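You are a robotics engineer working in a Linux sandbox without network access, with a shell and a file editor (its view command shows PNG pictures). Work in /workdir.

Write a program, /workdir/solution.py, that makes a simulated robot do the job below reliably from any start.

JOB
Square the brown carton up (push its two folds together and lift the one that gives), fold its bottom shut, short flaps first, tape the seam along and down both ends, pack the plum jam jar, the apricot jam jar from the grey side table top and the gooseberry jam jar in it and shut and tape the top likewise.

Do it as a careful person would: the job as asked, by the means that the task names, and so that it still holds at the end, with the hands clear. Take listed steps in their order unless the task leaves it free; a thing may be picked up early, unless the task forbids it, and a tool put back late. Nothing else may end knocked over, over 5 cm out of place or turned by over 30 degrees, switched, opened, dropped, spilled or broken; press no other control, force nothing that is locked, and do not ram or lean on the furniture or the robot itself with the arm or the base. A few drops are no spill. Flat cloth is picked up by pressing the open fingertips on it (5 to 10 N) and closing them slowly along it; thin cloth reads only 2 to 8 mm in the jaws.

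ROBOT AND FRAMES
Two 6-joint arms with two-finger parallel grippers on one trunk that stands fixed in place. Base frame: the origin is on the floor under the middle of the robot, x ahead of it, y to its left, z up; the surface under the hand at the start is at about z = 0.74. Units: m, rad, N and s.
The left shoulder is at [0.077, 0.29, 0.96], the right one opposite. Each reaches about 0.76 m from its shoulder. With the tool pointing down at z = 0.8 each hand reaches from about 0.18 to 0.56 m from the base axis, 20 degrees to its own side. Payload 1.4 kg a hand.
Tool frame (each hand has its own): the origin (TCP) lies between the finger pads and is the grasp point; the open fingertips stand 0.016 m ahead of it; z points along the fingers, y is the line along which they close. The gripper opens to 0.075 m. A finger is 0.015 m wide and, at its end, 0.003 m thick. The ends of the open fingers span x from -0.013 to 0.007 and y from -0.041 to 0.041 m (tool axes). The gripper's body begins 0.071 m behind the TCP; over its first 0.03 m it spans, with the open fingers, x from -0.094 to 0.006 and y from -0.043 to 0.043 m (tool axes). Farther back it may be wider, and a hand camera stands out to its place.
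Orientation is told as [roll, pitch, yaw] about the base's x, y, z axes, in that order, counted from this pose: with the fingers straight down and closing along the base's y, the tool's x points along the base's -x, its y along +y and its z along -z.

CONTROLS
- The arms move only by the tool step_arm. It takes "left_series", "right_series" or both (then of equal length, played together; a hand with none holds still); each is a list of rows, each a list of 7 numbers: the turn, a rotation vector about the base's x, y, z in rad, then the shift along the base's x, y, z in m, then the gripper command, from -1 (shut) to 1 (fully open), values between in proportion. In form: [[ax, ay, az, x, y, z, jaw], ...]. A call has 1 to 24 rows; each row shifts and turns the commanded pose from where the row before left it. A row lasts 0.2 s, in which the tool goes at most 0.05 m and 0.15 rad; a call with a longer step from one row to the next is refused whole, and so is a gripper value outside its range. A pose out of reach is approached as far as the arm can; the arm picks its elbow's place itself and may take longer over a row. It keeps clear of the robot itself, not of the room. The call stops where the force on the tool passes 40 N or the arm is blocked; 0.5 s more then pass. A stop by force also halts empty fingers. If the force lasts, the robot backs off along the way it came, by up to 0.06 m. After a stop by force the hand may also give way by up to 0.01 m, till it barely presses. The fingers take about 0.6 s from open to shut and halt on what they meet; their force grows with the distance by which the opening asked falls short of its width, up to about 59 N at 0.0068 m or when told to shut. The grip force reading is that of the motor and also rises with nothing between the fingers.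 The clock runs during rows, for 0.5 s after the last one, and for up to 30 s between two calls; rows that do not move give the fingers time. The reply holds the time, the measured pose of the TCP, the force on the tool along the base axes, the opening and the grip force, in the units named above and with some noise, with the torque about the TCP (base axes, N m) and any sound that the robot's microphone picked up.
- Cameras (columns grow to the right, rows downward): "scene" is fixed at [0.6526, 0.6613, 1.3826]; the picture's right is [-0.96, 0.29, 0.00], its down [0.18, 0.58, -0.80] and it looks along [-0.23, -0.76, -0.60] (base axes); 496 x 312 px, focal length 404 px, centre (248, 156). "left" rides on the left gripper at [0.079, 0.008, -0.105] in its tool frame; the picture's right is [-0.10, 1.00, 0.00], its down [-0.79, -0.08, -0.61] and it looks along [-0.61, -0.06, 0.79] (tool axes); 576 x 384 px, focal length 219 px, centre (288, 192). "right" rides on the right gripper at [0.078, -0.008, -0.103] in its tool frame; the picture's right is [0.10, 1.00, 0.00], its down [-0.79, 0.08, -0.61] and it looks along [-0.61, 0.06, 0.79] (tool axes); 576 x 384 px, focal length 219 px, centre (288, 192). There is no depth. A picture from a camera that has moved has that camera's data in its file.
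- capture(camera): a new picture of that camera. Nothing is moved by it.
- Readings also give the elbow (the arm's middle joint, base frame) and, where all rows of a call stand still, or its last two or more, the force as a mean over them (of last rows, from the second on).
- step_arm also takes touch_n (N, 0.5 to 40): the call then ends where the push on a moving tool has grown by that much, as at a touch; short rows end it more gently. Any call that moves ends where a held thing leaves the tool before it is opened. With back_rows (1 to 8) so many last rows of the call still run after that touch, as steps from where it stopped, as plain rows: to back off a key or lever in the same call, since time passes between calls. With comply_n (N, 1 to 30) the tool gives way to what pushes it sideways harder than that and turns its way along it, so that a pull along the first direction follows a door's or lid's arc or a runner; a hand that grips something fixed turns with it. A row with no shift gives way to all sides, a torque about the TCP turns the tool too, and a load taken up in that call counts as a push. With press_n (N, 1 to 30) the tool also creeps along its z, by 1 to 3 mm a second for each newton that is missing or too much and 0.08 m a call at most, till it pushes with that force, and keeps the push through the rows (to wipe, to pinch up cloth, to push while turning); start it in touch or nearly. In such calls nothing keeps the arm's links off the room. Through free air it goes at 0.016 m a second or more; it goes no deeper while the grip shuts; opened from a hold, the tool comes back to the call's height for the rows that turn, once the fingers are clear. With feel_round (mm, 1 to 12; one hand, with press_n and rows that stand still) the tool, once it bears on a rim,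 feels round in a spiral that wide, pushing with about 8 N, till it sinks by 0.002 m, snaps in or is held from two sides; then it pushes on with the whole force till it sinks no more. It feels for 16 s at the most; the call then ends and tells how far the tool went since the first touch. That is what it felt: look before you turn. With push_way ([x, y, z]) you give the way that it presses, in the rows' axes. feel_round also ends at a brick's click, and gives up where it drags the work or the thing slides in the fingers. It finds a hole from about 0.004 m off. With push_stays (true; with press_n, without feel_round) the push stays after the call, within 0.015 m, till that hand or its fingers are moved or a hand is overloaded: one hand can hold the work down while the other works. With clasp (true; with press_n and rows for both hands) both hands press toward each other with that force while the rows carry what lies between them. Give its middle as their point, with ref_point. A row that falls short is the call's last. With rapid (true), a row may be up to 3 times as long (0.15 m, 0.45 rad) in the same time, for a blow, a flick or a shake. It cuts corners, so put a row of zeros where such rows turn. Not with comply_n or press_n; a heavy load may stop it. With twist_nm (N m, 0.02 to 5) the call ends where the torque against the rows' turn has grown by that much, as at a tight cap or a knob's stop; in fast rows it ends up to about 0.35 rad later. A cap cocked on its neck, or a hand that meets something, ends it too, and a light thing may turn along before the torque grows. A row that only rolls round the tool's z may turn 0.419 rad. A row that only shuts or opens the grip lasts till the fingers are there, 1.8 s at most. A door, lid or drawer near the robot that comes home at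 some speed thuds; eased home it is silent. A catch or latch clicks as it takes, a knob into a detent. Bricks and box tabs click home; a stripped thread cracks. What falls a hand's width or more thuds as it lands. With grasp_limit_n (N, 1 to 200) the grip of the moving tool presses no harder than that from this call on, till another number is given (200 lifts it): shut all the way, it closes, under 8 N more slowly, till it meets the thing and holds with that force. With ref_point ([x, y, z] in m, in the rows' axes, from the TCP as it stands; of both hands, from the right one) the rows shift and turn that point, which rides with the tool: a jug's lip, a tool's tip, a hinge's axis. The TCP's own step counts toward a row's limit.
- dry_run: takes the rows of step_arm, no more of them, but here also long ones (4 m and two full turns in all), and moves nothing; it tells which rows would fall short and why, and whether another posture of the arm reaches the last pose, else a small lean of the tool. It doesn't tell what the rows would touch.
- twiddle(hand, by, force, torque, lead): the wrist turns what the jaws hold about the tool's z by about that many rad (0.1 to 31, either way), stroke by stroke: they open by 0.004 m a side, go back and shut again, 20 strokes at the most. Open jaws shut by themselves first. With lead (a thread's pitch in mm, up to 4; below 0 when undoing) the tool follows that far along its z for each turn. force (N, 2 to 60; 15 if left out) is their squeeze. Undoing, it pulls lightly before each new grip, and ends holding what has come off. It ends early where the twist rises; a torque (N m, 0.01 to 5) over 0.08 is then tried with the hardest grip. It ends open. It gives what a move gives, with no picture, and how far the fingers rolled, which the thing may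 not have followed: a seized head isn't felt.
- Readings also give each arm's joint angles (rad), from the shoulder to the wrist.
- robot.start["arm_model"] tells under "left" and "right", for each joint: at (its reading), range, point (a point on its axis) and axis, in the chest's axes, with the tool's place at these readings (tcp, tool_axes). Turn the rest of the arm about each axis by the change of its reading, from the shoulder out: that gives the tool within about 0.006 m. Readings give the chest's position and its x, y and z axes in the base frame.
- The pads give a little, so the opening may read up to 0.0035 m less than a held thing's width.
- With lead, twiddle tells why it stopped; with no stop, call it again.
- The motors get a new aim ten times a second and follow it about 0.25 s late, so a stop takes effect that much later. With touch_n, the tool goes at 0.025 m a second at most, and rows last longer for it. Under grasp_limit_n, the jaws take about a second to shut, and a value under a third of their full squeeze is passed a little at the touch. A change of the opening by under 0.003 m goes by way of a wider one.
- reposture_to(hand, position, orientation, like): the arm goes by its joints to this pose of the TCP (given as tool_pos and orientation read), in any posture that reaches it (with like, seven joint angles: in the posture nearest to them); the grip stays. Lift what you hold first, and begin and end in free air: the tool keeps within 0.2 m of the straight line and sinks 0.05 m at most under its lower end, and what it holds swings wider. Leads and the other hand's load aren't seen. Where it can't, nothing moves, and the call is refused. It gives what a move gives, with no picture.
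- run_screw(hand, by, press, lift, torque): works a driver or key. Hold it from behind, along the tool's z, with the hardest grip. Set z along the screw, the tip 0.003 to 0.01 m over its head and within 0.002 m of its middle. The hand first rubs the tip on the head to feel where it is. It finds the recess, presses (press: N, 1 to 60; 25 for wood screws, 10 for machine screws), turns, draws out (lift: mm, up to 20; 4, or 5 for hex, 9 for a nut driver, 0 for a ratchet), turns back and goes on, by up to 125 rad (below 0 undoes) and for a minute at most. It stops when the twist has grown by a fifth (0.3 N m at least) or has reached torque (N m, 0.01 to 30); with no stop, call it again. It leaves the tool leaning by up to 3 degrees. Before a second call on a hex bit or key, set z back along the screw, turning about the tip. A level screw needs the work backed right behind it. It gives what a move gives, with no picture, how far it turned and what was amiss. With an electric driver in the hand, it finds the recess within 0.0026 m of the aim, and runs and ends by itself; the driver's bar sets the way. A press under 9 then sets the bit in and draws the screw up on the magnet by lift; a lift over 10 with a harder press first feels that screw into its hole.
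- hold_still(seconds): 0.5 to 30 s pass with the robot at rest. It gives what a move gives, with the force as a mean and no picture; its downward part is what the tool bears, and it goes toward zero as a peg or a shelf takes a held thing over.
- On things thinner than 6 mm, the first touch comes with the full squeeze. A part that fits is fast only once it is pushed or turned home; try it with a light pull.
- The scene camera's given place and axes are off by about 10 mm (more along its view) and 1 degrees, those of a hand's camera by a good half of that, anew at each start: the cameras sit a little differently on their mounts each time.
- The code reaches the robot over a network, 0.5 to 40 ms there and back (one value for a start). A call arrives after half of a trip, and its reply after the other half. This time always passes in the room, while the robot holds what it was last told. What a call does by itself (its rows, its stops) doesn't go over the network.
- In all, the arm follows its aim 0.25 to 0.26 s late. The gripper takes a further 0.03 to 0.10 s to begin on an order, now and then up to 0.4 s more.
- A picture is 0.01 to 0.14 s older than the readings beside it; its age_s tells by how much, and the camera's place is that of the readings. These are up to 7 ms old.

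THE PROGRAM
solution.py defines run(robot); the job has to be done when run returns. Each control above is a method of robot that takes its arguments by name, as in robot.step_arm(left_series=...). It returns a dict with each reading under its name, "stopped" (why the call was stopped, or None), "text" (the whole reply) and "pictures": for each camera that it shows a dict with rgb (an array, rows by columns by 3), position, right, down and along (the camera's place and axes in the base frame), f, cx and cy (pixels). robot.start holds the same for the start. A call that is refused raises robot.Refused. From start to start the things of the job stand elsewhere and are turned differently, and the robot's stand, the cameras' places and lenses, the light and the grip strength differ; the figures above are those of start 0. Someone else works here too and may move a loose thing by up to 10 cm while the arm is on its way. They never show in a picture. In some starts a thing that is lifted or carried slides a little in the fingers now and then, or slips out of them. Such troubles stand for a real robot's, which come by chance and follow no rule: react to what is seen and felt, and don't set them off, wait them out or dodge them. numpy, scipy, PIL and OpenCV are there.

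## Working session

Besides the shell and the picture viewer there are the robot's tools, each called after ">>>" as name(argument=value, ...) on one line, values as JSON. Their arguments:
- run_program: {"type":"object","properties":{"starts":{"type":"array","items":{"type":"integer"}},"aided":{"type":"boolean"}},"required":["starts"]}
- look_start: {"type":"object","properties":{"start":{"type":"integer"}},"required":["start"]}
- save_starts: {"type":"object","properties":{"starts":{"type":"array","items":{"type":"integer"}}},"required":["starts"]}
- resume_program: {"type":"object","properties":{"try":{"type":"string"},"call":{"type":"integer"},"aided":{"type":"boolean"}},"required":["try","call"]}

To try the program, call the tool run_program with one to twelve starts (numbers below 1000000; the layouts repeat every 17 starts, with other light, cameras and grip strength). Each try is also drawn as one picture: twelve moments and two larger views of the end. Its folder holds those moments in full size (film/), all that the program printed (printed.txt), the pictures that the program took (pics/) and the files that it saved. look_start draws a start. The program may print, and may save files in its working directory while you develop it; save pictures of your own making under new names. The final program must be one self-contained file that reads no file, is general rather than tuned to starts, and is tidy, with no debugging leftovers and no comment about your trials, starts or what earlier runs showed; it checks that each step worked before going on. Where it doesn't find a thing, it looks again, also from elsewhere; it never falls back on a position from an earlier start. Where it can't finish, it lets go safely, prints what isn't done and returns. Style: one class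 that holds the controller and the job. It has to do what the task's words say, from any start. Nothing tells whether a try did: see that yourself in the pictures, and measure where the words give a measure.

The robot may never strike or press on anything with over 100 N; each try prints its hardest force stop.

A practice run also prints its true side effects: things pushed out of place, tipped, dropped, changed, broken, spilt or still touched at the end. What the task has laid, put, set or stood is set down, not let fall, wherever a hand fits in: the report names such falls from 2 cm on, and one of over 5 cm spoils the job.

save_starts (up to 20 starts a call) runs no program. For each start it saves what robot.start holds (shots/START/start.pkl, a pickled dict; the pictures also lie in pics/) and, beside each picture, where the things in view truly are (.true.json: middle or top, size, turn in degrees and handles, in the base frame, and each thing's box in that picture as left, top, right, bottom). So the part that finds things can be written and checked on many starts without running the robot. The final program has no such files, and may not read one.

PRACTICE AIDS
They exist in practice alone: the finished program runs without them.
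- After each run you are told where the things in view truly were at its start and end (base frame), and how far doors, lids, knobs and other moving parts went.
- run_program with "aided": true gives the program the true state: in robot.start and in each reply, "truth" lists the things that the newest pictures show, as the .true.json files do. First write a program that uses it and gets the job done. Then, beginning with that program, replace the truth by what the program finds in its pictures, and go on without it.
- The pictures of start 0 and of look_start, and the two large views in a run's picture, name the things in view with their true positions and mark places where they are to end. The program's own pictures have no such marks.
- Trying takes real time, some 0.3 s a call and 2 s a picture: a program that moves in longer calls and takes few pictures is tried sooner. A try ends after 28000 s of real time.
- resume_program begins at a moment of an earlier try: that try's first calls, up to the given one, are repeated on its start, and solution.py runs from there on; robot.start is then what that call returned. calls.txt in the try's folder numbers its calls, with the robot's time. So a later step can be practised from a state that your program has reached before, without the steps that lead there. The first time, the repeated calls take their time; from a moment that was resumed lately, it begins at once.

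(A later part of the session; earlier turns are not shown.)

```bash
cd /workdir; cat src/a_geometry.py src/b_things.py
```

```text
import re
from itertools import product

import cv2
import numpy as np
from scipy.ndimage import map_coordinates
from scipy.optimize import least_squares
from scipy.spatial import ConvexHull
from scipy.spatial.transform import Rotation

TABLE = 0.74
X, Y, UP = np.eye(3)
HANDS = ('left', 'right')
SIDE = {'left': -1.0, 'right': 1.0}
OTHER = {'left': 'right', 'right': 'left'}


def vec(*values):
    return np.array(values, float)


def unit(v):
    v = np.asarray(v, float)
    return v / (np.linalg.norm(v, axis=-1, keepdims=True) + 1e-12)


def turn(vector):
    return Rotation.from_rotvec(np.reshape(vector, (-1, 3))).as_matrix().reshape(np.shape(vector) + (3,))


def rotvec(R):
    return Rotation.from_matrix(R).as_rotvec()


def heading(angle):
    return vec(np.cos(angle), np.sin(angle), 0)


def bearing(v):
    return np.arctan2(v[..., 1], v[..., 0])


def spin(R, v):
    """Apply one or many rotations to one or many vectors."""
    return np.einsum('...ij,...j->...i', R, v)


def frame(z, x=None, y=None):
    """Axes with the given z and with x or y as near as can be to the given one."""
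    z = unit(z)
    if x is None:
        x = np.cross(y, z)
    x = unit(x - z * np.sum(x * z, -1, keepdims=True))
    return np.stack(np.broadcast_arrays(x, np.cross(z, x), z), -1)


def leaning(azimuth, tilt, roll):
    """Tool axes for fingers that lean by tilt from straight down toward azimuth."""
    azimuth, tilt, roll = (a[..., None] for a in np.broadcast_arrays(azimuth, tilt, roll))
    e = np.cos(azimuth) * X + np.sin(azimuth) * Y
    z, x = e * np.sin(tilt) - UP * np.cos(tilt), -e * np.cos(tilt) - UP * np.sin(tilt)
    return frame(z, x=x * np.cos(roll) + np.cross(z, x) * np.sin(roll))


def grid(*axes):
    return [a.ravel() for a in np.meshgrid(*axes, indexing='ij')]


def disc(middle, radius, count=16):
    return middle + radius * np.array([heading(a) for a in np.arange(count) * 2 * np.pi / count])


def climb(score, steps, random, finest=0.03):
    """The highest point near zero of a rough function, by ever shorter steps in ever new directions."""
    x, scale = np.zeros(len(steps)), 1.0
    best = score(x)
    while scale > finest:
        before = best
        for step in np.linalg.qr(random.normal(size=(len(steps),) * 2))[0] * steps * scale:
            for way in (step, -step):
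                if (value := score(x + way)) > best:
                    x, best = x + way, value
                    break
        scale *= 0.9 if best > before else 0.6
    return best, x


# ---------------------------------------------------------------- the arms

UPPER, FORE, BEND, KNUCKLE = 0.264, 0.25224, 0.24017, 0.0739
WRIST_TO_TCP = vec(0.044, 0, 0.1663)
LIMITS = np.array([[-2.583, 3.019], [-1.536, 2.059], [0.035, 3.054],
                   [-1.536, 1.536], [0.035, 3.107], [-2.059, 2.059]])
STIFFNESS = vec(80, 80, 80, 10, 10, 10)
FRICTION = vec(0.003, 0.006, 0.004, 0.005, 0.004, 0.004)
TIP = vec(-0.003, 0, 0.016)
PADS_APART = 0.026


def jaw_for(width):
    return width / 0.0375 - 1


def shoulder(hand):
    return vec(0.06, -0.3 * SIDE[hand], 0.96)


def chain(hand, q):
    """TCP, tool axes, a point on each joint's axis and the axes, for any number of postures."""
    side = SIDE[hand]
    a = [q[..., i, None] for i in range(6)]
    out = np.cos(side * a[0]) * X + np.sin(side * a[0]) * Y
    across = np.cos(side * a[0]) * Y - np.sin(side * a[0]) * X
    fore, pitch = a[1] + a[2] - BEND, a[1] + a[2] + a[3] - np.pi / 2
    ahead = np.cos(pitch) * out - np.sin(pitch) * UP
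    under = -np.sin(pitch) * out - np.cos(pitch) * UP
    root = shoulder(hand) + 0.02 * out
    elbow = root + UPPER * (np.sin(a[1]) * out + np.cos(a[1]) * UP)
    knuckle = elbow + FORE * (np.sin(fore) * out + np.cos(fore) * UP)
    wrist = knuckle + KNUCKLE * ahead
    z = np.sin(a[4]) * ahead + side * np.cos(a[4]) * across
    beside = np.sin(a[4]) * across - side * np.cos(a[4]) * ahead
    c, s = np.cos(side * a[5]), np.sin(side * a[5])
    R = np.stack([c * under + s * beside, c * beside - s * under, z], -1)
    points = np.stack([root - 0.02 * out, root, elbow, knuckle, wrist, wrist], -2)
    axes = np.stack([side * UP + 0 * out, across, across, across, side * under, side * z], -2)
    return wrist + R @ WRIST_TO_TCP, R, points, axes


def solve_arm(hand, p, R):
    """Joint angles for any number of tool poses; an elbow bent too little marks one out of reach."""
    side = SIDE[hand]
    w = p - R @ WRIST_TO_TCP - shoulder(hand)
    yaw = np.arctan2(w[..., 1], w[..., 0])
    c, s = np.cos(yaw)[..., None], np.sin(yaw)[..., None]
    out, across = c * X + s * Y, c * Y - s * X
    x, z = R[..., 0], R[..., 2]
    pitch = np.arctan2(-z[..., 2] + 0 * yaw, np.sum(z * out, -1))
    under = -np.sin(pitch)[..., None] * out - np.cos(pitch)[..., None] * UP
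    roll = np.arctan2(np.sum(np.cross(under, x) * z, -1), np.sum(under * x, -1))
    r = np.hypot(w[..., 0], w[..., 1]) - 0.02 - KNUCKLE * np.cos(pitch)
    height = w[..., 2] + KNUCKLE * np.sin(pitch)
    bend = np.arccos(np.clip((r * r + height ** 2 - UPPER ** 2 - FORE ** 2) / (2 * UPPER * FORE), -1, 1))
    lean = np.arctan2(r, height) - np.arctan2(FORE * np.sin(bend), UPPER + FORE * np.cos(bend))
    swing = np.arccos(np.clip(side * np.sum(z * across, -1), -1, 1))
    return np.stack([side * yaw, lean, bend + BEND, pitch + np.pi / 2 - lean - bend - BEND, swing, side * roll], -1)


def joint_margin(q):
    """How far (rad) a posture is from the joints' ends and from a stretched elbow."""
    return np.minimum(np.minimum(q - LIMITS[:, 0], LIMITS[:, 1] - q).min(-1), q[..., 2] - BEND - 0.22)


def eased(hand, p, R, by=0.25):
    """Upright tool axes tilted away from the shoulder, which the wrist needs when the hand is high."""
    return turn(by * R[..., 2, 2:] ** 4 * unit(np.cross(p - shoulder(hand), UP))) @ R


def joint_torque(hand, q, force, point):
    """Torques with which the joints exert a force at a point given in tool axes."""
    p, R, points, axes = chain(hand, q)
    lever = (p + spin(R, point))[..., None, :] - points
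    return np.sum(np.cross(axes, lever) * np.asarray(force)[..., None, :], -1)


def weight_torque(hand, q):
    """Torques with which the joints bear the arm's own weight."""
    p, R, points, axes = chain(hand, q)
    middles = [(points[..., i, :] + points[..., i + 1, :]) / 2 for i in (1, 2, 3, 4)] + [p + R @ vec(-0.035, 0, -0.1)]
    torque = np.zeros(q.shape)
    for i, (mass, middle) in enumerate(zip((1.2, 0.9, 0.45, 0.4, 0.6), middles)):
        lever = middle[..., None, :] - points[..., :i + 2, :]
        torque[..., :i + 2] += 9.81 * mass * np.cross(axes[..., :i + 2, :], lever)[..., 2]
    return torque


# An arm's errors: joint zeros, camera shift and turn, give under weight, base shift and turn, focal length.
ERROR_MEAN = np.r_[np.zeros(12), 0.001, 0.0015, 0.009, 0.0, np.zeros(7)]
ERROR_SPREAD = np.r_[[0.04] * 6, [0.007] * 3, [0.01] * 3, 0.001, 0.002, 0.006, 0.015, [0.005] * 3, [0.01] * 3, 0.01]


def true_pose(hand, q, errors):
    """Where the tool truly is when the joints read q."""
    p, R = chain(hand, q + errors[:6] - np.r_[0, errors[12:16], 0] * weight_torque(hand, q))[:2]
    base = turn(errors[19:22])
    return shoulder(hand) + errors[16:19] + (p - shoulder(hand)) @ base.T, base @ R


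def readings_for(hand, p, R, errors):
    """What the joints read when the tool truly is at p, R."""
    base = turn(errors[19:22])
    q = solve_arm(hand, shoulder(hand) + (p - shoulder(hand) - errors[16:19]) @ base, base.T @ R) - errors[:6]
    return q + np.r_[0, errors[12:16], 0] * weight_torque(hand, q)


def hand_balls(hand, width):
    """Balls (x, y, z, radius in tool axes) that fill the hand, all but its fingertips."""
    balls = []
    for s in (-1, 1):
        for x, z, r in ((-0.001, -0.02, 0.005), (-0.018, -0.02, 0.005), (-0.002, -0.04, 0.007), (-0.004, -0.06, 0.01),
                        (-0.033, -0.048, 0.009), (-0.058, -0.064, 0.009), (-0.082, -0.07, 0.009)):
            balls.append((x, s * (width / 2 + r), z, r))
        for x in (-0.005, -0.044, -0.083):
            balls.append((x, s * max(0.034, width / 2 + 0.012), -0.086, 0.013))
    balls += [(x, 0, -0.086, 0.014) for x in (-0.005, -0.083)]
    balls += [(-0.044, 0, z, 0.032) for z in (-0.105, -0.135, -0.166)]
    balls += [(0.079, -0.008 * SIDE[hand], -0.104, 0.02), (0.045, 0, -0.12, 0.01), (0.01, 0, -0.125, 0.01)]
    return np.array(balls)


def box_distance(P, low, high):
    d = np.maximum(low - P, P - high)
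    return np.linalg.norm(np.maximum(d, 0), axis=-1) + np.minimum(d.max(-1), 0)


def post_distance(P, middle, radius, top):
    d = np.stack([np.linalg.norm(P[..., :2] - middle[:2], axis=-1) - radius, P[..., 2] - top], -1)
    return np.linalg.norm(np.maximum(d, 0), axis=-1) + np.minimum(d.max(-1), 0)


def trunk_distance(P):
    """Distance from the robot's beam, mast and shoulders, with some to spare."""
    parts = [box_distance(P, vec(-0.06, -0.415, 0.82), vec(0.165, 0.415, 0.86)), box_distance(P, vec(-0.2, -0.12, 0.8), vec(0.03, 0.12, 1.6))]
    return np.minimum.reduce(parts + [post_distance(P, shoulder(h), 0.06, 1.0) for h in HANDS]) - 0.015


# ---------------------------------------------------------------- the carton

LONG, SHORT, DEEP, CARD, FLAP = 0.2, 0.14, 0.096, 0.004, 0.07
FLAT, SPRINGBACK = np.radians(2), 0.57
WALLS = ('front', 'left', 'back', 'right')


def carton_panels(opening, flaps=None):
    """Panels by name as (origin, axes, low, high), in the frame of the front wall's outer face:
    x along the wall, y toward the top flaps, z into the carton. Flaps are named by wall and end."""
    rise = SHORT * vec(-np.cos(opening), 0, np.sin(opening))
    corners = [vec(-LONG / 2, 0, CARD), vec(LONG / 2, 0, CARD)]
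    corners += [corners[1] + rise, corners[0] + rise]
    panels = {}
    for i, wall in enumerate(WALLS):
        a, b = corners[i], corners[(i + 1) % 4]
        along, half = unit(b - a), np.linalg.norm(b - a) / 2
        inward = vec(-along[2], 0, along[0])
        panels[wall] = ((a + b) / 2, np.column_stack([along, Y, inward]),
                        vec(-half, -DEEP / 2, -CARD), vec(half, DEEP / 2, 0))
        crease, inset = (DEEP / 2 - CARD, 0.004) if i % 2 else (DEEP / 2, 0.003)
        for end, s in (('bottom', -1), ('top', 1)):
            angle = np.asarray((flaps or {}).get((wall, end), 0.0))[..., None]
            out = s * Y * np.cos(angle) + inward * np.sin(angle)
            face = inward * np.cos(angle) - s * Y * np.sin(angle)
            panels[wall, end] = ((a + b) / 2 + s * crease * Y - inward * CARD / 2, np.stack([along + 0 * out, out, face], -1),
                                 vec(inset - half, 0, -CARD / 2), vec(half - inset, FLAP, CARD / 2))
    return panels


def carton_pieces(opening, flaps):
    """The eight corners of each panel."""
    ends = np.array(list(product((0, 1), repeat=3)))
    return np.array([origin + np.where(ends, high, low) @ axes.T for origin, axes, low, high in carton_panels(opening, flaps).values()])


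def flat_marks():
    """Points on the rim and the slots of the flat carton's upper layer, with the outward direction at each."""
    def top(u):
        return 2 * CARD + min(LONG / 2 - u, SHORT) * FLAT
    edges = [((-0.24, -0.044), (-0.24, 0.044), -X, False), ((0.1, -0.042), (0.1, 0.042), X, False)]
    for s in (-1, 1):
        edges += [((-0.235, s * 0.118), (-0.045, s * 0.118), s * Y, False),
                  ((-0.237, s * 0.052), (-0.237, s * 0.116), -X, False),
                  ((0.096, s * 0.052), (0.096, s * 0.11), X, False),
                  ((-0.043, s * 0.052), (-0.043, s * 0.116), X, True),
                  ((-0.036, s * 0.052), (-0.036, s * 0.11), -X, True)]
    marks = [((u, v, top(u)), outward, slot) for a, b, outward, slot in edges
             for u, v in np.linspace(a, b, int(np.linalg.norm(np.subtract(a, b)) / 0.005))]
    return [np.array(column) for column in zip(*marks)]


# ---------------------------------------------------------------- the tape gun

# The gun's axes: x from the handle to the nose, y toward the roll, z up as it lies.
ROLL, ROLLER, ROLLER_RADIUS = vec(0.035, 0.007, 0), vec(0.142, -0.05, 0), 0.012
GUN_BALLS = np.array([(*(ROLL + 0.028 * heading(a)), 0.031) for a in np.arange(6) * np.pi / 3]
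                     + [(*(ROLLER + z * UP), 0.014) for z in (-0.016, 0.016)] + [(0.11, -0.04, 0, 0.026)]
                     + [(x, -0.018, 0, 0.019) for x in (-0.138, -0.11, -0.08, -0.05)])
GUN_GRIP, GUN_IN_TOOL = vec(-0.042, -0.018, -0.006), np.diag([1.0, -1, -1])
GUN_LEVEL = TABLE + 0.029
RED_PARTS = (disc(ROLL + 0.025 * UP, 0.037), np.transpose(grid((-0.152, -0.028), (-0.029, -0.007), (-0.016, 0.016))))


def gun_distance(Q):
    return np.minimum.reduce([post_distance(Q, ROLL, 0.055, 0.029), box_distance(Q, vec(-0.153, -0.03, -0.03), vec(0, -0.006, 0.019)),
                              box_distance(Q, vec(0.08, -0.062, -0.03), vec(0.154, -0.02, 0.027))])


# ---------------------------------------------------------------- the leaflet

# Its axes: x along its foot, y away from the robot, z up, from the middle of its foot.
LEAFLET_WIDTH, LEAFLET_RISE = 0.42, vec(0, 0.161, 0.265)

DRAWINGS = np.array([(x, *(s * unit(LEAFLET_RISE))[1:]) for x0, s0, w, h in (
    (-0.157, 0.197, 0.032, 0.015), (-0.055, 0.198, 0.034, 0.008), (0.15, 0.246, 0.024, 0.008), (-0.052, 0.094, 0.022, 0.007),
    (0.049, 0.076, 0.035, 0.017), (0.151, 0.07, 0.038, 0.025)) for x, s in product(x0 + vec(-w, 0, w), s0 + vec(-h, h))])
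PAPER = np.array([(x, *(s * unit(LEAFLET_RISE))[1:]) for x, s in product(np.linspace(-0.2, 0.2, 9), (0.016, 0.137, 0.284))])


def counter_distance(Q):
    """Distance from the room left of the leaflet and off the table's near edge, where higher furniture may stand."""
    return box_distance(Q, vec(-2, -2, -1), vec(-0.43, -0.34, 0.17))


def leaflet_distance(Q):
    """Distance from the leaflet with its stand, and from the wall behind."""
    board = np.maximum.reduce([np.abs(Q[..., 0]) - LEAFLET_WIDTH / 2, Q[..., 2] - LEAFLET_RISE[2], Q @ unit(np.cross(X, LEAFLET_RISE))])
    return np.minimum(board, 0.2 - Q[..., 1])


# ---------------------------------------------------------------- the jars

JARS = ('plum', 'apricot', 'gooseberry')
JAR_RADIUS, LID_RADIUS, JAR_HEIGHT = 0.0255, 0.024, 0.062

# Ways to hold a jar: the lean of the fingers, the height of the grip and how far it is short of the middle.
HOLDS = ((0.0, 0.045, 0), (0.4, 0.043, 0), (0.7, 0.04, 0), (0.9, 0.04, 0), (1.05, 0.045, 0.002), (1.15, 0.055, 0.005))

# Places in the carton, in the order of packing: along the seam, across it, and the way the hand's camera points.
# They leave one end free, so that its flap can be folded deep.
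SLOTS = ((0.068, 0.014, 0.0), (0.0, 0.014, 0.0), (0.041, -0.04, np.pi / 2))


# ---------------------------------------------------------------- pictures

# Colours against a picture's own grey: the range of hue (degrees) and the least strength.
COLOURS = {'card': (35, 72, 0.22), 'tape': (50, 76, 0.66), 'red': (-6, 22, 0.42), 'lid': (73, 87, 0.33),
           'plum': (-45, -8, 0.22), 'apricot': (33, 72, 0.6), 'gooseberry': (89, 110, 0.3)}


def coloured(view):
    """The view with each pixel's warmth, grey level, hue and strength of colour."""
    rgb = cv2.GaussianBlur(view['rgb'].astype(np.float32), (0, 0), 0.5)
    tint = -np.diff(np.log(rgb + 4), axis=2)
    pale = (rgb.min(2) > 80) & (rgb.max(2) < 250) & (np.abs(tint) < (0.15, 0.3)).all(2)
    tint -= np.median(tint[pale], 0) if pale.any() else 0
    return {**view, 'warm': rgb[..., 0] - rgb[..., 2], 'grey': rgb.mean(2), 'strength': np.hypot(tint[..., 0], tint[..., 1]),
            'hue': np.degrees(bearing(tint)), 'evidence': {}}


def evidence(view, colour):
    """For each pixel: 1 where it has the colour, -1 where it is pale, 0 where something else may hide the colour."""
    if colour not in view['evidence']:
        low, high, least = COLOURS[colour]
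        strong = np.clip((view['strength'] - least) / 0.08 + 0.5, 0, 1) * (view['hue'] > low) * (view['hue'] < high) * (view['grey'] > 28)
        pale = np.clip((0.22 - view['strength']) / 0.08 + 0.5, 0, 1) * np.clip((view['grey'] - 80) / 40, 0, 1)
        pixels = np.dstack(np.meshgrid(*(np.arange(n) + 0.5 for n in strong.shape[::-1])))
        view['evidence'][colour] = ((strong - pale) * in_sight(view, pixels, 1)).astype(np.float32)
    return view['evidence'][colour]


def votes(view, colour, P):
    """The mean evidence for a colour at sets of points."""
    image = evidence(view, colour)
    columns, rows = np.moveaxis(np.clip(project(view, P), 0, np.subtract(image.shape[::-1], 1)).astype(int), -1, 0)
    return image[rows, columns].mean(-1)


def outline(view, pieces):
    """A mask of where some convex pieces, each given by its corners, show in a view."""
    mask = np.zeros(view['rgb'].shape[:2], np.uint8)
    for corners in pieces:
        pixels = project(view, corners) - 0.5
        if np.abs(pixels).max() < 2000:
            cv2.fillConvexPoly(mask, cv2.convexHull(np.int32(pixels * 16)), 1, cv2.LINE_8, 4)
    return mask


def covered(views, colour, pieces):
    """The evidence for a colour within the outline of some pieces."""
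    masks = [outline(view, pieces) for view in views]
    return sum(cv2.mean(evidence(view, colour), mask)[0] * cv2.countNonZero(mask) for view, mask in zip(views, masks))


def agreement(views, colour, pieces):
    """The share of the telling pixels within the outline of some pieces that have the colour; 0 if there are few."""
    values = np.concatenate([evidence(view, colour)[outline(view, pieces) > 0] for view in views])
    return values[values > 0].sum() / (np.abs(values).sum() + 0.02 * len(values) + 3)


def project(view, P):
    d = (P - view['place']) @ view['axes']
    return d[..., :2] / np.maximum(d[..., 2:], 1e-3) * view['f'] + view['centre']


def rays(view, pixels):
    d = (np.asarray(pixels, float) - view['centre']) / view['f']
    return np.concatenate([d, np.ones(d.shape[:-1] + (1,))], -1) @ view['axes'].T


def onto_level(view, pixels, height):
    d = rays(view, pixels)
    return view['place'] + d * (height - view['place'][2]) / np.minimum(d[..., 2:], -1e-6)


def sample(image, pixels):
    return map_coordinates(image, [pixels[..., 1] - 0.5, pixels[..., 0] - 0.5], order=1, mode='nearest')


def in_sight(view, pixels, border=4):
    """Which pixels lie in the picture and are not covered by the camera's own hand."""
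    u, v = pixels[..., 0], pixels[..., 1]
    columns, rows = 2 * view['centre']
    seen = (u > border) & (u < columns - border) & (v > border) & (v < rows - border)
    if view['name'] in HANDS:
        spread = np.abs(u - 288) - view['width'] * 750
        seen &= ~((v > 148) & (spread < np.minimum(12 + (v - 148) * 0.85, 115))
                  & ((spread > -14 - (v - 148) * 0.1) | (v > 240)))
    return seen


def edge_normals(view, P, along, outward):
    """Pixels of points on edges, and the unit normals there that point the outward way."""
    pixels = project(view, P)
    normals = unit(project(view, P + 1e-3 * along) - pixels)[:, ::-1] * (-1, 1)
    return pixels, normals * np.sign(np.sum((project(view, P + 1e-3 * outward) - pixels) * normals, 1))[:, None]


def steepest_drop(image, pixels, normals, reach):
    """Where along each normal the image falls most within reach, and by how much."""
    steps = np.arange(-reach - 1.25, reach + 1.26, 0.25)
    profile = sample(image, pixels[:, None] + steps[:, None] * normals[:, None])
    drop = profile[:, :-8] - profile[:, 8:]
    i, k = np.arange(len(drop)), drop[:, 1:-1].argmax(1) + 1
    bend = np.maximum(2 * drop[i, k] - drop[i, k + 1] - drop[i, k - 1], 1e-6)
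    shift = steps[k + 4] + np.clip(0.125 * (drop[i, k + 1] - drop[i, k - 1]) / bend, -0.2, 0.2)
    return pixels + shift[:, None] * normals, drop[i, k]


def softened(residuals, scale):
    """Residuals whose squares grow only slowly beyond scale, so that strays count little."""
    return np.sign(residuals) * np.sqrt(np.log1p((residuals / scale) ** 2))


def fingertip_pixels(views):
    """The two open fingertips, from pictures in which only the background changes."""
    grey = np.percentile([v['rgb'][125:215, 190:386].astype(np.float32).mean(2) for v in views], 70, axis=0)
    grey = cv2.resize(grey, None, fx=8, fy=8, interpolation=cv2.INTER_CUBIC)
    tips = []
    for left in (0, 98):
        part = grey[:, left * 8:(left + 98) * 8]
        level = (np.percentile(part[-100:], 20) + np.median(part[:160])) / 2
        for _ in range(2):
            labels = cv2.connectedComponents((part < level).astype(np.uint8))[1]
            if not labels[-1].any():
                return None
            rows, columns = np.nonzero(labels == np.bincount(labels[-1][labels[-1] > 0]).argmax())
            row = rows.min()
            column = columns[rows < row + 16].mean()
            if row < 40 or not 30 < column < 750:
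                return None
            c = int(column)
            level = (np.percentile(part[row + 30:row + 70, c - 20:c + 20], 10)
                     + np.median(part[row - 40:row - 16, c - 30:c + 30])) / 2
        tips.append((190 + left + (column + 0.5) / 8, 125 + row / 8))
    return np.array(tips)
```

```bash
cd /workdir; cat src/c_motion.py
```

```text
class Unfinished(Exception):
    """A step of the job could not be done."""


class Slipped(Unfinished):
    """A thing is not where the hand had it or went for it."""


class CartonPacker:
    """Squares, tapes, packs and shuts the carton with two soft arms, their cameras and a tape gun."""

    def __init__(self, robot):
        self.robot = robot
        self.reply = robot.start
        self.random = np.random.default_rng(0)
        self.errors = {h: ERROR_MEAN.copy() for h in HANDS}
        self.sent = {h: self.read_pose(h) for h in HANDS}
        self.aim = {h: self.joints(h) for h in HANDS}
        self.jaw = {h: 1.0 for h in HANDS}
        self.slack = {h: np.zeros(6) for h in HANDS}
        self.trim = {h: np.zeros(6) for h in HANDS}
        self.push = {h: np.zeros(3) for h in HANDS}
        self.held = {h: None for h in HANDS}
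        self.mount, self.lens, self.heard = {}, {}, set()
        for h in HANDS:
            (p, R), view = self.read_pose(h), self.raw_view(robot.start, h)
            self.mount[h] = R.T @ (view['place'] - p), R.T @ view['axes']
            self.lens[h] = {key: view[key] for key in ('name', 'f', 'centre')}
        self.obstacles, self.gun, self.jars, self.strip, self.station = {}, None, {}, None, None
        self.origin, self.axes, self.opening, self.flaps, self.square = None, None, FLAT, {}, False

    # ------------------------------------------------------------ readings

    def read_pose(self, hand):
        R = Rotation.from_euler('xyz', self.reply[hand + '_orientation']).as_matrix() @ np.diag([-1.0, 1, -1])
        return np.array(self.reply[hand + '_tool_pos'], float), R

    def joints(self, hand):
        return solve_arm(hand, *self.read_pose(hand))

    def pose(self, hand):
        return true_pose(hand, self.joints(hand), self.errors[hand])

    def aimed(self, hand):
        return true_pose(hand, self.aim[hand], self.errors[hand])

    def posture(self, hand, p, R):
        return readings_for(hand, p, R, self.errors[hand])

    def width(self, hand):
        return self.reply[hand + '_width']

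    def working_point(self, hand):
        return (self.held[hand] or {}).get('point', TIP)

    def load_torque(self, hand, q):
        held = self.held[hand]
        return joint_torque(hand, q, held['weight'] * UP, held['middle']) if held else np.zeros(6)

    def lag(self, hand, point=None):
        """How far a point of the hand is from its aim."""
        (p, R), (goal, G), point = self.pose(hand), self.aimed(hand), self.working_point(hand) if point is None else point
        return goal + G @ point - p - R @ point

    def exerted(self, hand, point=None):
        """The force that the hand exerts at a point, from how far its joints give."""
        q, point = self.joints(hand), self.working_point(hand) if point is None else point
        give = solve_arm(hand, *self.sent[hand]) - q - self.slack[hand] * FRICTION - self.load_torque(hand, q) / STIFFNESS
        levers = np.array([joint_torque(hand, q, axis, point) for axis in np.eye(3)]).T
        noise = STIFFNESS * FRICTION
        return np.linalg.lstsq(levers / noise[:, None], give * STIFFNESS / noise, rcond=None)[0]

    # ------------------------------------------------------------ moving

    def command(self, hand, q, push):
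        """The pose to ask for so that the soft joints come to q, given friction, load and push."""
        torque = joint_torque(hand, q, push, self.working_point(hand)) + self.load_torque(hand, q)
        q, give = q + self.slack[hand] * FRICTION + self.trim[hand], torque / STIFFNESS
        p, R = chain(hand, np.array([q, q + give]))[:2]
        q = q + give / max(1, np.linalg.norm(p[1] - p[0]) / 0.092, np.linalg.norm(rotvec(R[1] @ R[0].T)) / 0.3)
        return chain(hand, np.clip(q, LIMITS[:, 0] + 0.002, LIMITS[:, 1] - 0.002))[:2]

    def play(self, tracks, jaws=None, pushes=None):
        """Take the hands through postures, one a row, while their pushes change evenly to the given ones."""
        start, goals, count = dict(self.push), {h: [] for h in HANDS}, max(map(len, tracks.values()))
        self.jaw.update(jaws or {})
        self.push.update(pushes or {})
        for h in HANDS:
            for i, q in enumerate(tracks.get(h, [self.aim[h]] * count)):
                step, self.aim[h] = q - self.aim[h], q
                self.slack[h] = np.clip(self.slack[h] + step / 0.002, -1, 1)
                self.trim[h] = self.trim[h] * np.exp(-np.abs(step) / 0.15)
                goals[h].append(self.command(h, q, start[h] + (self.push[h] - start[h]) * (i + 1) / count))
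        try:
            self.send(goals)
        except Unfinished:
            for h in tracks:
                self.aim[h], self.slack[h], self.trim[h], self.push[h] = self.joints(h), np.zeros(6), np.zeros(6), np.zeros(3)
            raise

    def send(self, goals):
        """Ask for the poses in turn. A flap that slips from between open fingers stops a call, but not the move."""
        while goals['left']:
            rows, steps = {h: [] for h in HANDS}, 0
            while len(rows['left']) < 24 and steps < len(goals['left']):
                legs = {h: (rotvec(goals[h][steps][1] @ self.sent[h][1].T), goals[h][steps][0] - self.sent[h][0]) for h in HANDS}
                parts = int(max(max(np.linalg.norm(a) / 0.148, np.linalg.norm(d) / 0.049) for a, d in legs.values())) + 1
                for h, (a, d) in legs.items():
                    rows[h].append([float(x) for x in (*a / parts, *d / parts, self.jaw[h])])
                    self.sent[h] = self.sent[h][0] + d / parts, turn(a / parts) @ self.sent[h][1]
                steps += parts == 1
            self.reply = self.robot.step_arm(left_series=rows['left'], right_series=rows['right'])
            self.heard.update(re.findall(r'\w+', ' '.join(re.findall(r'heard: (.*)', self.reply['text']))))
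            why = self.reply['stopped'] or ('out of reach' if 'out of reach' in self.reply['text'] else None)
            if why:
                self.sent = {h: self.read_pose(h) for h in HANDS}
                slipped = re.search(r'row (\d+) \((\w+) hand\): the held thing left', why)
                if not slipped:
                    raise Unfinished(f'a move was cut short: {why}')
                if self.held[slipped[2]]:
                    raise Slipped(f'the {self.let_go(slipped[2])} slipped out of the fingers')
                steps = min(steps, int(slipped[1])) - 1
            goals = {h: poses[max(steps, 0):] for h, poses in goals.items()}

    def go(self, step=0.02, swing=0.1, jaws=None, pushes=None, rest=0, **paths):
        """Move one hand or both along straight pieces through their lists of poses (p, R)."""
        tracks = {h: [] for h in paths}
        now = {h: self.aimed(h) for h in paths}
        for poses in zip(*paths.values()):
            legs = {h: (p - now[h][0], rotvec(R @ now[h][1].T)) for h, (p, R) in zip(paths, poses)}
            count = int(max(max(np.linalg.norm(d) / step, np.linalg.norm(a) / swing) for d, a in legs.values())) + 1
            share = np.arange(1, count + 1)[:, None] / count
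            for (h, (d, a)), pose in zip(legs.items(), poses):
                tracks[h] += list(self.posture(h, now[h][0] + share * d, turn(share * a) @ now[h][1]))
                now[h] = pose
        for h, track in tracks.items():
            if joint_margin(np.array(track)).min() < -0.05:
                raise Unfinished(f'the {h} arm does not reach that far')
            track += track[-1:] * rest
        self.play(tracks, jaws, pushes)

    def shift(self, hand, by, **options):
        p, R = self.aimed(hand)
        self.go(**{hand: [(p + by, R)]}, **options)

    def stay(self, rows=1, jaws=None, pushes=None):
        hands = list({**(jaws or {}), **(pushes or {})}) or HANDS
        self.play({h: [self.aim[h]] * rows for h in hands}, jaws, pushes)

    def settle(self, *hands, within=0.001, tries=4):
        """Work off what the joints' friction leaves of the way."""
        for _ in range(tries):
            late = [h for h in hands if np.linalg.norm(self.pose(h)[0] - self.aimed(h)[0]) > within]
            if not late:
                return
            for h in late:
                miss = self.aim[h] - self.joints(h)
                way = np.where(np.abs(miss) > 0.001, np.sign(miss), 0)
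                onward = way * self.slack[h] > 0.9
                self.trim[h] = np.clip(self.trim[h] + np.where(onward, miss, 0.3 * miss), -0.05, 0.05)
                self.slack[h] = np.where(way == 0, self.slack[h], way)
            self.play({h: [self.aim[h]] for h in late})

    def take_up(self, hand, name, weight, middle, point, balls):
        """Count a gripped thing as part of the hand; its middle, working point and balls are given in tool axes."""
        self.held[hand] = {'name': name, 'weight': weight, 'middle': middle, 'point': point, 'balls': np.reshape(balls, (-1, 4)),
                           'rest': self.aimed(hand), 'obstacle': self.obstacles.pop(name, None)}

    def let_go(self, hand):
        """Count a held thing as back where it was taken. Returns its name."""
        held, self.held[hand] = self.held[hand], None
        if held['obstacle']:
            self.obstacles[held['name']] = held['obstacle']
        return held['name']

    def release(self, hand, width):
        self.let_go(hand)
        self.stay(2, jaws={hand: -1.0})
        self.stay(4, jaws={hand: jaw_for(width)})

    def put_back(self, hand):
        p, R = self.held[hand]['rest']
        self.travel(hand, p + 0.05 * UP, R)
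        self.go(**{hand: [(p + 0.001 * UP, R)]}, step=0.006)
        self.release(hand, min(self.width(hand) + 0.032, 0.075))
        self.shift(hand, 0.06 * UP)

    def withdraw(self, hand):
        """Stop pushing, let go of what is pinched and draw the hand out of the thick of things."""
        self.aim[hand], self.trim[hand] = self.joints(hand), np.zeros(6)
        pinching = self.jaw[hand] == -1 and self.width(hand) > 0.001 and not self.held[hand]
        self.stay(4, jaws={hand: jaw_for(min(self.width(hand) + 0.03, 0.075))} if pinching else None, pushes={hand: np.zeros(3)})
        p, R = self.aimed(hand)
        ways = np.array([back * -R[:, 2] + up * UP for back, up in product((0, 0.02, 0.04), (0.005, 0.025, 0.045))])
        q = self.posture(hand, p + ways[:, None] * vec(0.5, 1)[:, None], np.broadcast_to(R, (len(ways), 2, 3, 3)))
        score = np.minimum(self.room(hand, q), 0.03).sum(1) + 0.1 * np.linalg.norm(ways, axis=1) - (joint_margin(q).min(1) < 0)
        if score.max() > -0.5:
            self.shift(hand, ways[score.argmax()], step=0.008)

    # ------------------------------------------------------------ keeping clear

    def balls(self, hand, q, width=None):
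        """Centres and radii of balls round the forearm, the hand and what it holds."""
        width = self.width(hand) if width is None else width
        p, R = true_pose(hand, q, self.errors[hand])
        points = chain(hand, q + self.errors[hand][:6])[2]
        shape = hand_balls(hand, width)
        shape = np.vstack([[(-0.003, s * (width / 2 + 0.002), 0.007, 0.009) for s in (-1, 1)], shape])
        if self.held[hand]:
            shape = np.vstack([shape, self.held[hand]['balls']])
        elbow, knuckle, wrist = (points[..., i, None, :] for i in (2, 3, 4))
        arm = [elbow + np.linspace(0, 1, 6)[:, None] * (knuckle - elbow), (knuckle + wrist) / 2]
        centres = np.concatenate([p[..., None, :] + shape[:, :3] @ np.swapaxes(R, -1, -2)] + arm, -2)
        return centres, np.r_[shape[:, 3], [0.04] * 6, 0.045]

    def carton_distance(self, P, flaps=None):
        Q, panels = (P - self.origin) @ self.axes, carton_panels(self.opening, {**self.flaps, **(flaps or {})})
        return np.minimum.reduce([box_distance((Q - origin) @ axes, low, high) for origin, axes, low, high in panels.values()])

    def robot_distance(self, P, hand):
        """Distance from the trunk and from one arm."""
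        centres, sizes = self.balls(hand, self.aim[hand])
        square = np.sum(P * P, -1)[..., None] - 2 * P @ centres.T + np.sum(centres ** 2, -1)
        return np.minimum(trunk_distance(P) + 0.01, (np.sqrt(np.maximum(square, 0)) - sizes).min(-1) - 0.01)

    def gaps(self, hand, q, width=None, ignore=(), other=None, tips=True, flaps=None):
        """The free room round the arm at each posture, by obstacle. The other arm and the flaps may be given as they will be."""
        P, radii = self.balls(hand, q, width)
        if not tips:
            P, radii = P[..., 2:, :], radii[2:]
        room = {'table': P[..., 2] - TABLE, 'trunk': trunk_distance(P)}
        room.update({name: distance(P) for name, distance in self.obstacles.items() if name not in ignore})
        if self.origin is not None and 'carton' not in ignore:
            room['carton'] = self.carton_distance(P, flaps)
        if 'arm' not in ignore:
            centres, sizes = self.balls(OTHER[hand], self.aim[OTHER[hand]] if other is None else other)
            square = np.sum(P * P, -1)[..., None] - 2 * P @ np.swapaxes(centres, -1, -2) + np.sum(centres ** 2, -1)[..., None, :]
            sizes = sizes + 0.025 * (sizes > 0.039)
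            room['arm'] = (np.sqrt(np.maximum(square, 0)) - sizes).min(-1) - 0.008 - 0.025 * (radii > 0.039)
        return {name: (distance - radii).min(-1) for name, distance in room.items()}

    def room(self, hand, q, **options):
        return np.minimum.reduce(list(self.gaps(hand, q, **options).values()))

    def route(self, hand, goal, width, ignore=()):
        """Postures that lead to the goal through free air, or None. Two trees of ways grow till they meet."""
        start = self.aim[hand]
        ends = self.gaps(hand, np.array([start, goal]), width, ignore)

        def advance(a, b, wanted):
            q = np.linspace(a, b, int(np.abs(b - a).max() / 0.04) + 2)
            near = [np.abs(q - end).max(1) * 2 * wanted - 0.002 for end in (start, goal)]
            free = np.all([gap >= np.minimum(wanted, np.minimum(ends[name][0] + near[0], ends[name][1] + near[1]))
                           for name, gap in self.gaps(hand, q, width, ignore).items()], 0)
            return b if free.all() else q[max(free.argmin() - 2, 0)]

        def grow(tree, target, wanted):
            way = min(tree, key=lambda way: np.abs(way[-1] - target).max())
            reached = advance(way[-1], target, wanted)
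            if np.abs(reached - way[-1]).max() > 0.05:
                tree.append(way + [reached])
            return way + [reached]

        def shorten(way, wanted):
            way = way[:1] + [q for a, b in zip(way, way[1:]) for q in np.linspace(a, b, int(np.abs(b - a).max() / 0.2) + 2)[1:]]
            stops = [0]
            while stops[-1] < len(way) - 1:
                stops.append(next(k for k in range(len(way) - 1, stops[-1], -1)
                                  if k == stops[-1] + 1 or advance(way[stops[-1]], way[k], wanted) is way[k]))
            return [way[k] for k in stops]

        trees, target = [[[start]], [[goal]]], start
        for attempt in range(3000):
            side, wanted, spread = attempt % 2, 0.025 if attempt < 200 else 0.012 if attempt < 1000 else 0.006, self.random.uniform(0.1, 0.7)
            if attempt:
                base = trees[side][self.random.integers(len(trees[side]))][-1]
                target = base + self.random.uniform(0, 0.5) * ((goal, start)[side] - base)
                p = true_pose(hand, target, self.errors[hand])[0] + spread * (self.random.normal(size=3) * 0.12 + 0.2 * UP)
                target = self.posture(hand, p, true_pose(hand, target + 0.4 * spread * self.random.normal(size=6), self.errors[hand])[1])
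                if joint_margin(target) < 0.03 or p[2] > 1.1:
                    continue
            out = grow(trees[side], target, wanted)
            back = grow(trees[1 - side], out[-1], wanted)
            if back[-1] is out[-1]:
                way = (out + back[-2::-1])[::1 - 2 * side]
                for _ in range(4 if attempt else 0):
                    way = shorten(way, wanted)[::-1]
                return way[1:]
        return None

    def travel(self, hand, p, R, jaw=None, ignore=()):
        """Bring a hand to a pose through free air."""
        jaw = self.jaw[hand] if jaw is None else jaw
        width = self.width(hand) if self.held[hand] else max(self.width(hand), (jaw + 1) * 0.0375)
        stops = self.route(hand, self.posture(hand, p, R), width, ignore)
        if stops is None:
            raise Unfinished(f'the {hand} arm finds no free way')
        track, pace = [], 0.07 if self.held[hand] else 0.1
        for a, b in zip([self.aim[hand]] + stops, stops):
            track += list(np.linspace(a, b, int(np.abs(b - a).max() / pace) + 2)[1:])
        if len(track) > 2:
            track[-1:] = [0.35 * track[-2] + 0.65 * track[-1], 0.1 * track[-2] + 0.9 * track[-1], track[-1]]
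        self.play({hand: track}, {hand: jaw})

    def best(self, hand, p, R, cost, width=0.0, enough=0.02, **options):
        """Of candidates (rows), each a series of poses (columns), the one with most reach and room at least cost:
        its score and its number, which is None if there is none."""
        q = self.posture(hand, p, np.broadcast_to(R, p.shape + (3,)))
        margin = joint_margin(q).min(1)
        score = 2 * np.minimum(margin, 0.3) - cost
        order = [i for i in np.argsort(-score) if margin[i] > 0.03]
        best = (-np.inf, None)
        for first in range(0, len(order), 100):
            batch = np.array(order[first:first + 100])
            if score[batch[0]] + 1 < best[0]:
                break
            room = self.room(hand, q[batch], width=width, **options).min(1)
            total = np.where(room > -0.003, score[batch] + np.where(room > 0, np.minimum(room / enough, 1), 500 * room - 1), -np.inf)
            best = max(best, (total.max(), batch[total.argmax()]), key=lambda b: b[0])
        return best

    def choose(self, what, *candidates, **options):
        i = self.best(*candidates, **options)[1]
        if i is None:
            raise Unfinished(f'{what} is out of reach')
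        return i

    def park(self, hand):
        self.travel(hand, vec(0.27, -0.42 * SIDE[hand], 0.99), frame(-UP, x=-X))

    # ------------------------------------------------------------ looking

    @staticmethod
    def raw_view(reply, name):
        picture = reply['pictures'][name]
        left, _, right = np.linalg.svd(np.column_stack([picture[k] for k in ('right', 'down', 'along')]))
        return {'name': name, 'rgb': np.asarray(picture['rgb']), 'place': np.array(picture['position'], float),
                'axes': left @ right, 'f': picture['f'], 'centre': vec(picture['cx'], picture['cy'])}

    def placed(self, view, errors):
        """The view with its camera where it truly is, given its arm's errors."""
        p, R = true_pose(view['name'], view['q'], errors)
        place, axes = self.mount[view['name']]
        return {**view, 'place': p + R @ (place + errors[6:9]), 'axes': R @ turn(errors[9:12]) @ axes,
                'f': view['lens'] * (1 + errors[22])}

    def look(self, name):
        if name in HANDS:
            self.play({name: [self.aim[name]]})
        view = coloured(self.raw_view(self.robot.capture(camera=name), name))
        if name not in HANDS:
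            return view
        place, axes = self.mount[name]
        R = view['axes'] @ axes.T
        view.update(q=solve_arm(name, view['place'] - R @ place, R), width=self.width(name), lens=view['f'])
        return self.placed(view, self.errors[name])

    def viewpoints(self, hand, target, distances, count=3000, steep=0.5):
        """Tool poses, in reach and in free air, from which the hand's camera has the target in its clear half."""
        draw = self.random.uniform
        R = leaning(draw(-np.pi, np.pi, count), 1.4 * np.sqrt(draw(0, 1, count)), draw(-np.pi, np.pi, count))
        sight = spin(R, unit(np.stack([draw(-0.35, -0.15, count), draw(-0.3, 0.3, count), np.ones(count)], 1)))
        p = target - sight * draw(*distances, count)[:, None] - R @ self.mount[hand][0]
        q = self.posture(hand, p, R)
        good = np.nonzero((joint_margin(q) > 0.12) & (sight[:, 2] < -steep))[0][:count // 12]
        good = good[self.room(hand, q[good], width=0.075) > 0.03]
        return p[good], R[good], q[good]

    def flat_edges(self, view, origin, axes, reach):
        """Marks of the flat carton that show in a view: their numbers, where they show and their normals."""
        points, outward, slot = flat_marks()
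        pixels, normals = edge_normals(view, origin + points @ axes.T, np.cross(UP, outward) @ axes.T, outward @ axes.T)
        found, drop = steepest_drop(view['warm'], pixels, normals, reach)
        inside, outside = sample(view['warm'], found - 2 * normals), sample(view['grey'], found + 3.5 * normals)
        good = in_sight(view, pixels) & (drop > 0.12 * inside) & (inside > 35) & np.where(slot, reach < 4, outside > 70)
        return np.nonzero(good)[0], (found - 0.55 * normals)[good], normals[good]

    def calibrate(self, views, reaches=(24, 12, 6, 3, 2)):
        """Fit both arms' errors and the flat carton's place to views of the carton and of the fingertips."""
        points = flat_marks()[0]
        tips = {h: fingertip_pixels([v for v in views if v['name'] == h]) for h in HANDS}
        apexes = np.array([(0.006, -0.0391, 0.016), (0.006, 0.0391, 0.016)])
        mean, spread = np.r_[ERROR_MEAN, ERROR_MEAN, 0, 0, 0], np.r_[ERROR_SPREAD, ERROR_SPREAD, 0.03, 0.03, 0.1]

        def unpack(z):
            x = mean + z * spread
            return {'left': x[:23], 'right': x[23:46]}, self.origin + np.r_[x[46:48], 0], turn(x[48] * UP) @ self.axes

        def misses(z, marks):
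            errors, origin, axes = unpack(z)
            return [np.sum((project(self.placed(v, errors[v['name']]), origin + points[i] @ axes.T) - at) * n, 1)
                    for v, (i, at, n) in zip(views, marks)]

        def residuals(z, marks, scale):
            errors, parts = unpack(z)[0], [z, 0.35 * softened(np.concatenate(misses(z, marks)), scale)]
            for h in HANDS:
                view = self.placed(next(v for v in views if v['name'] == h), errors[h])
                p, R = true_pose(h, view['q'], errors[h])
                if tips[h] is not None:
                    parts.append((project(view, p + apexes @ R.T) - tips[h]).ravel() / 0.3)
            return np.concatenate(parts)

        z = np.zeros(len(mean))
        for reach in reaches:
            errors, origin, axes = unpack(z)
            marks = [self.flat_edges(self.placed(v, errors[v['name']]), origin, axes, reach) for v in views]
            z = least_squares(residuals, z, args=(marks, max(0.5, reach / 6)), max_nfev=6).x
        agreeing = [np.sum(np.abs(m) < 1) for m in misses(z, marks)]
        self.errors, self.origin, self.axes = unpack(z)
        return agreeing

    def survey(self, hand, count):
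        """Views of the flat carton from postures as unlike as can be."""
        p, R, q = self.viewpoints(hand, self.origin - 0.07 * self.axes[:, 0], (0.22, 0.36), count=6000)
        taken = [self.aim[hand]]
        for _ in range(count):
            taken.append(q[np.linalg.norm((q[:, None] - taken) * (2, 2, 2, 1.5, 1.5, 0.7), axis=2).min(1).argmax()])
        views = []
        for goal in sorted(taken[1:], key=lambda g: g[5]):
            self.travel(hand, *true_pose(hand, goal, self.errors[hand]), jaw=1.0)
            views.append(self.look(hand))
        return views

    def look_at(self, hand, points, earlier=(), facing=None):
        """A view of some points from a handy place that shows most of them, and not as the earlier views do."""
        target = points.mean(0)
        size = np.linalg.norm(points - target, axis=1).max()
        p, R, q = self.viewpoints(hand, target, (0.19 + 0.5 * size, 0.27 + size), count=6000)
        if not len(q):
            return self.look(hand)
        place = p + R @ self.mount[hand][0]
        view = {**self.lens[hand], 'place': place[:, None], 'axes': R @ self.mount[hand][1], 'width': self.width(hand)}
        lines = place[:, None] + np.linspace(0.1, 0.9, 7)[:, None, None, None] * (points - place[:, None])
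        seen = in_sight(view, project(view, points)) & (self.robot_distance(lines, OTHER[hand]) > 0).all(0)
        score = seen.mean(1) - 0.08 * np.linalg.norm(q - self.aim[hand], axis=1)
        for other in earlier:
            score -= np.maximum(unit(place - target) @ unit(other['place'] - target) - 0.6, 0)
        if facing is not None:
            score += 3 * np.minimum(unit(place - target) @ facing, 0.5)
        self.travel(hand, p[score.argmax()], R[score.argmax()])
        return self.look(hand)

    def drag(self, what, point, by, angle, force, width, pinch=False):
        """Slide a thing under two fingertips. If they pinch a knob on it, they can also turn it."""
        R = leaning(*grid(np.arange(-np.pi, np.pi, 0.15), [0.0] if pinch else (0.0, 0.25, 0.5), [0.0]))
        share = vec(0, 0, 0.5, 1, 1)[:, None]
        turns = turn(share * angle * UP) @ R[:, None]
        p = point + share * by + vec(0.035, 0, 0, 0, 0.035)[:, None] * UP - turns @ TIP
        plans = {h: self.best(h, p, turns, 3 * (1 + R[:, 2, 2]), width, tips=False, ignore=[what, 'arm']) for h in HANDS}
        hand = max(plans, key=lambda h: plans[h][0])
        if plans[hand][1] is None:
            raise Unfinished(f'the {what} is out of reach')
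        path = list(zip(p[plans[hand][1]], turns[plans[hand][1]])); print('drag',what,hand,f(by,3),'%.2f'%angle,'score %.2f'%plans[hand][0])
        self.park(OTHER[hand])
        self.travel(hand, *path[0], jaw=jaw_for(width))
        (self.confirm_gun if pinch else self.confirm_carton)(hand)
        self.go(**{hand: path[1:2]}, step=0.006)
        self.stay(2, pushes={hand: -force * UP}); self.show(hand)
        self.stay(6 if pinch else 2, jaws={hand: -1.0} if pinch else None, pushes={hand: force * (0.4 * unit(by) - UP)}); self.show(hand)
        self.go(**{hand: path[2:4]}, step=0.006, swing=0.04, rest=1); self.show(hand)
        self.stay(4 if pinch else 2, jaws={hand: jaw_for(width)}, pushes={hand: np.zeros(3)})
        self.go(**{hand: path[4:]}, step=0.012)
```

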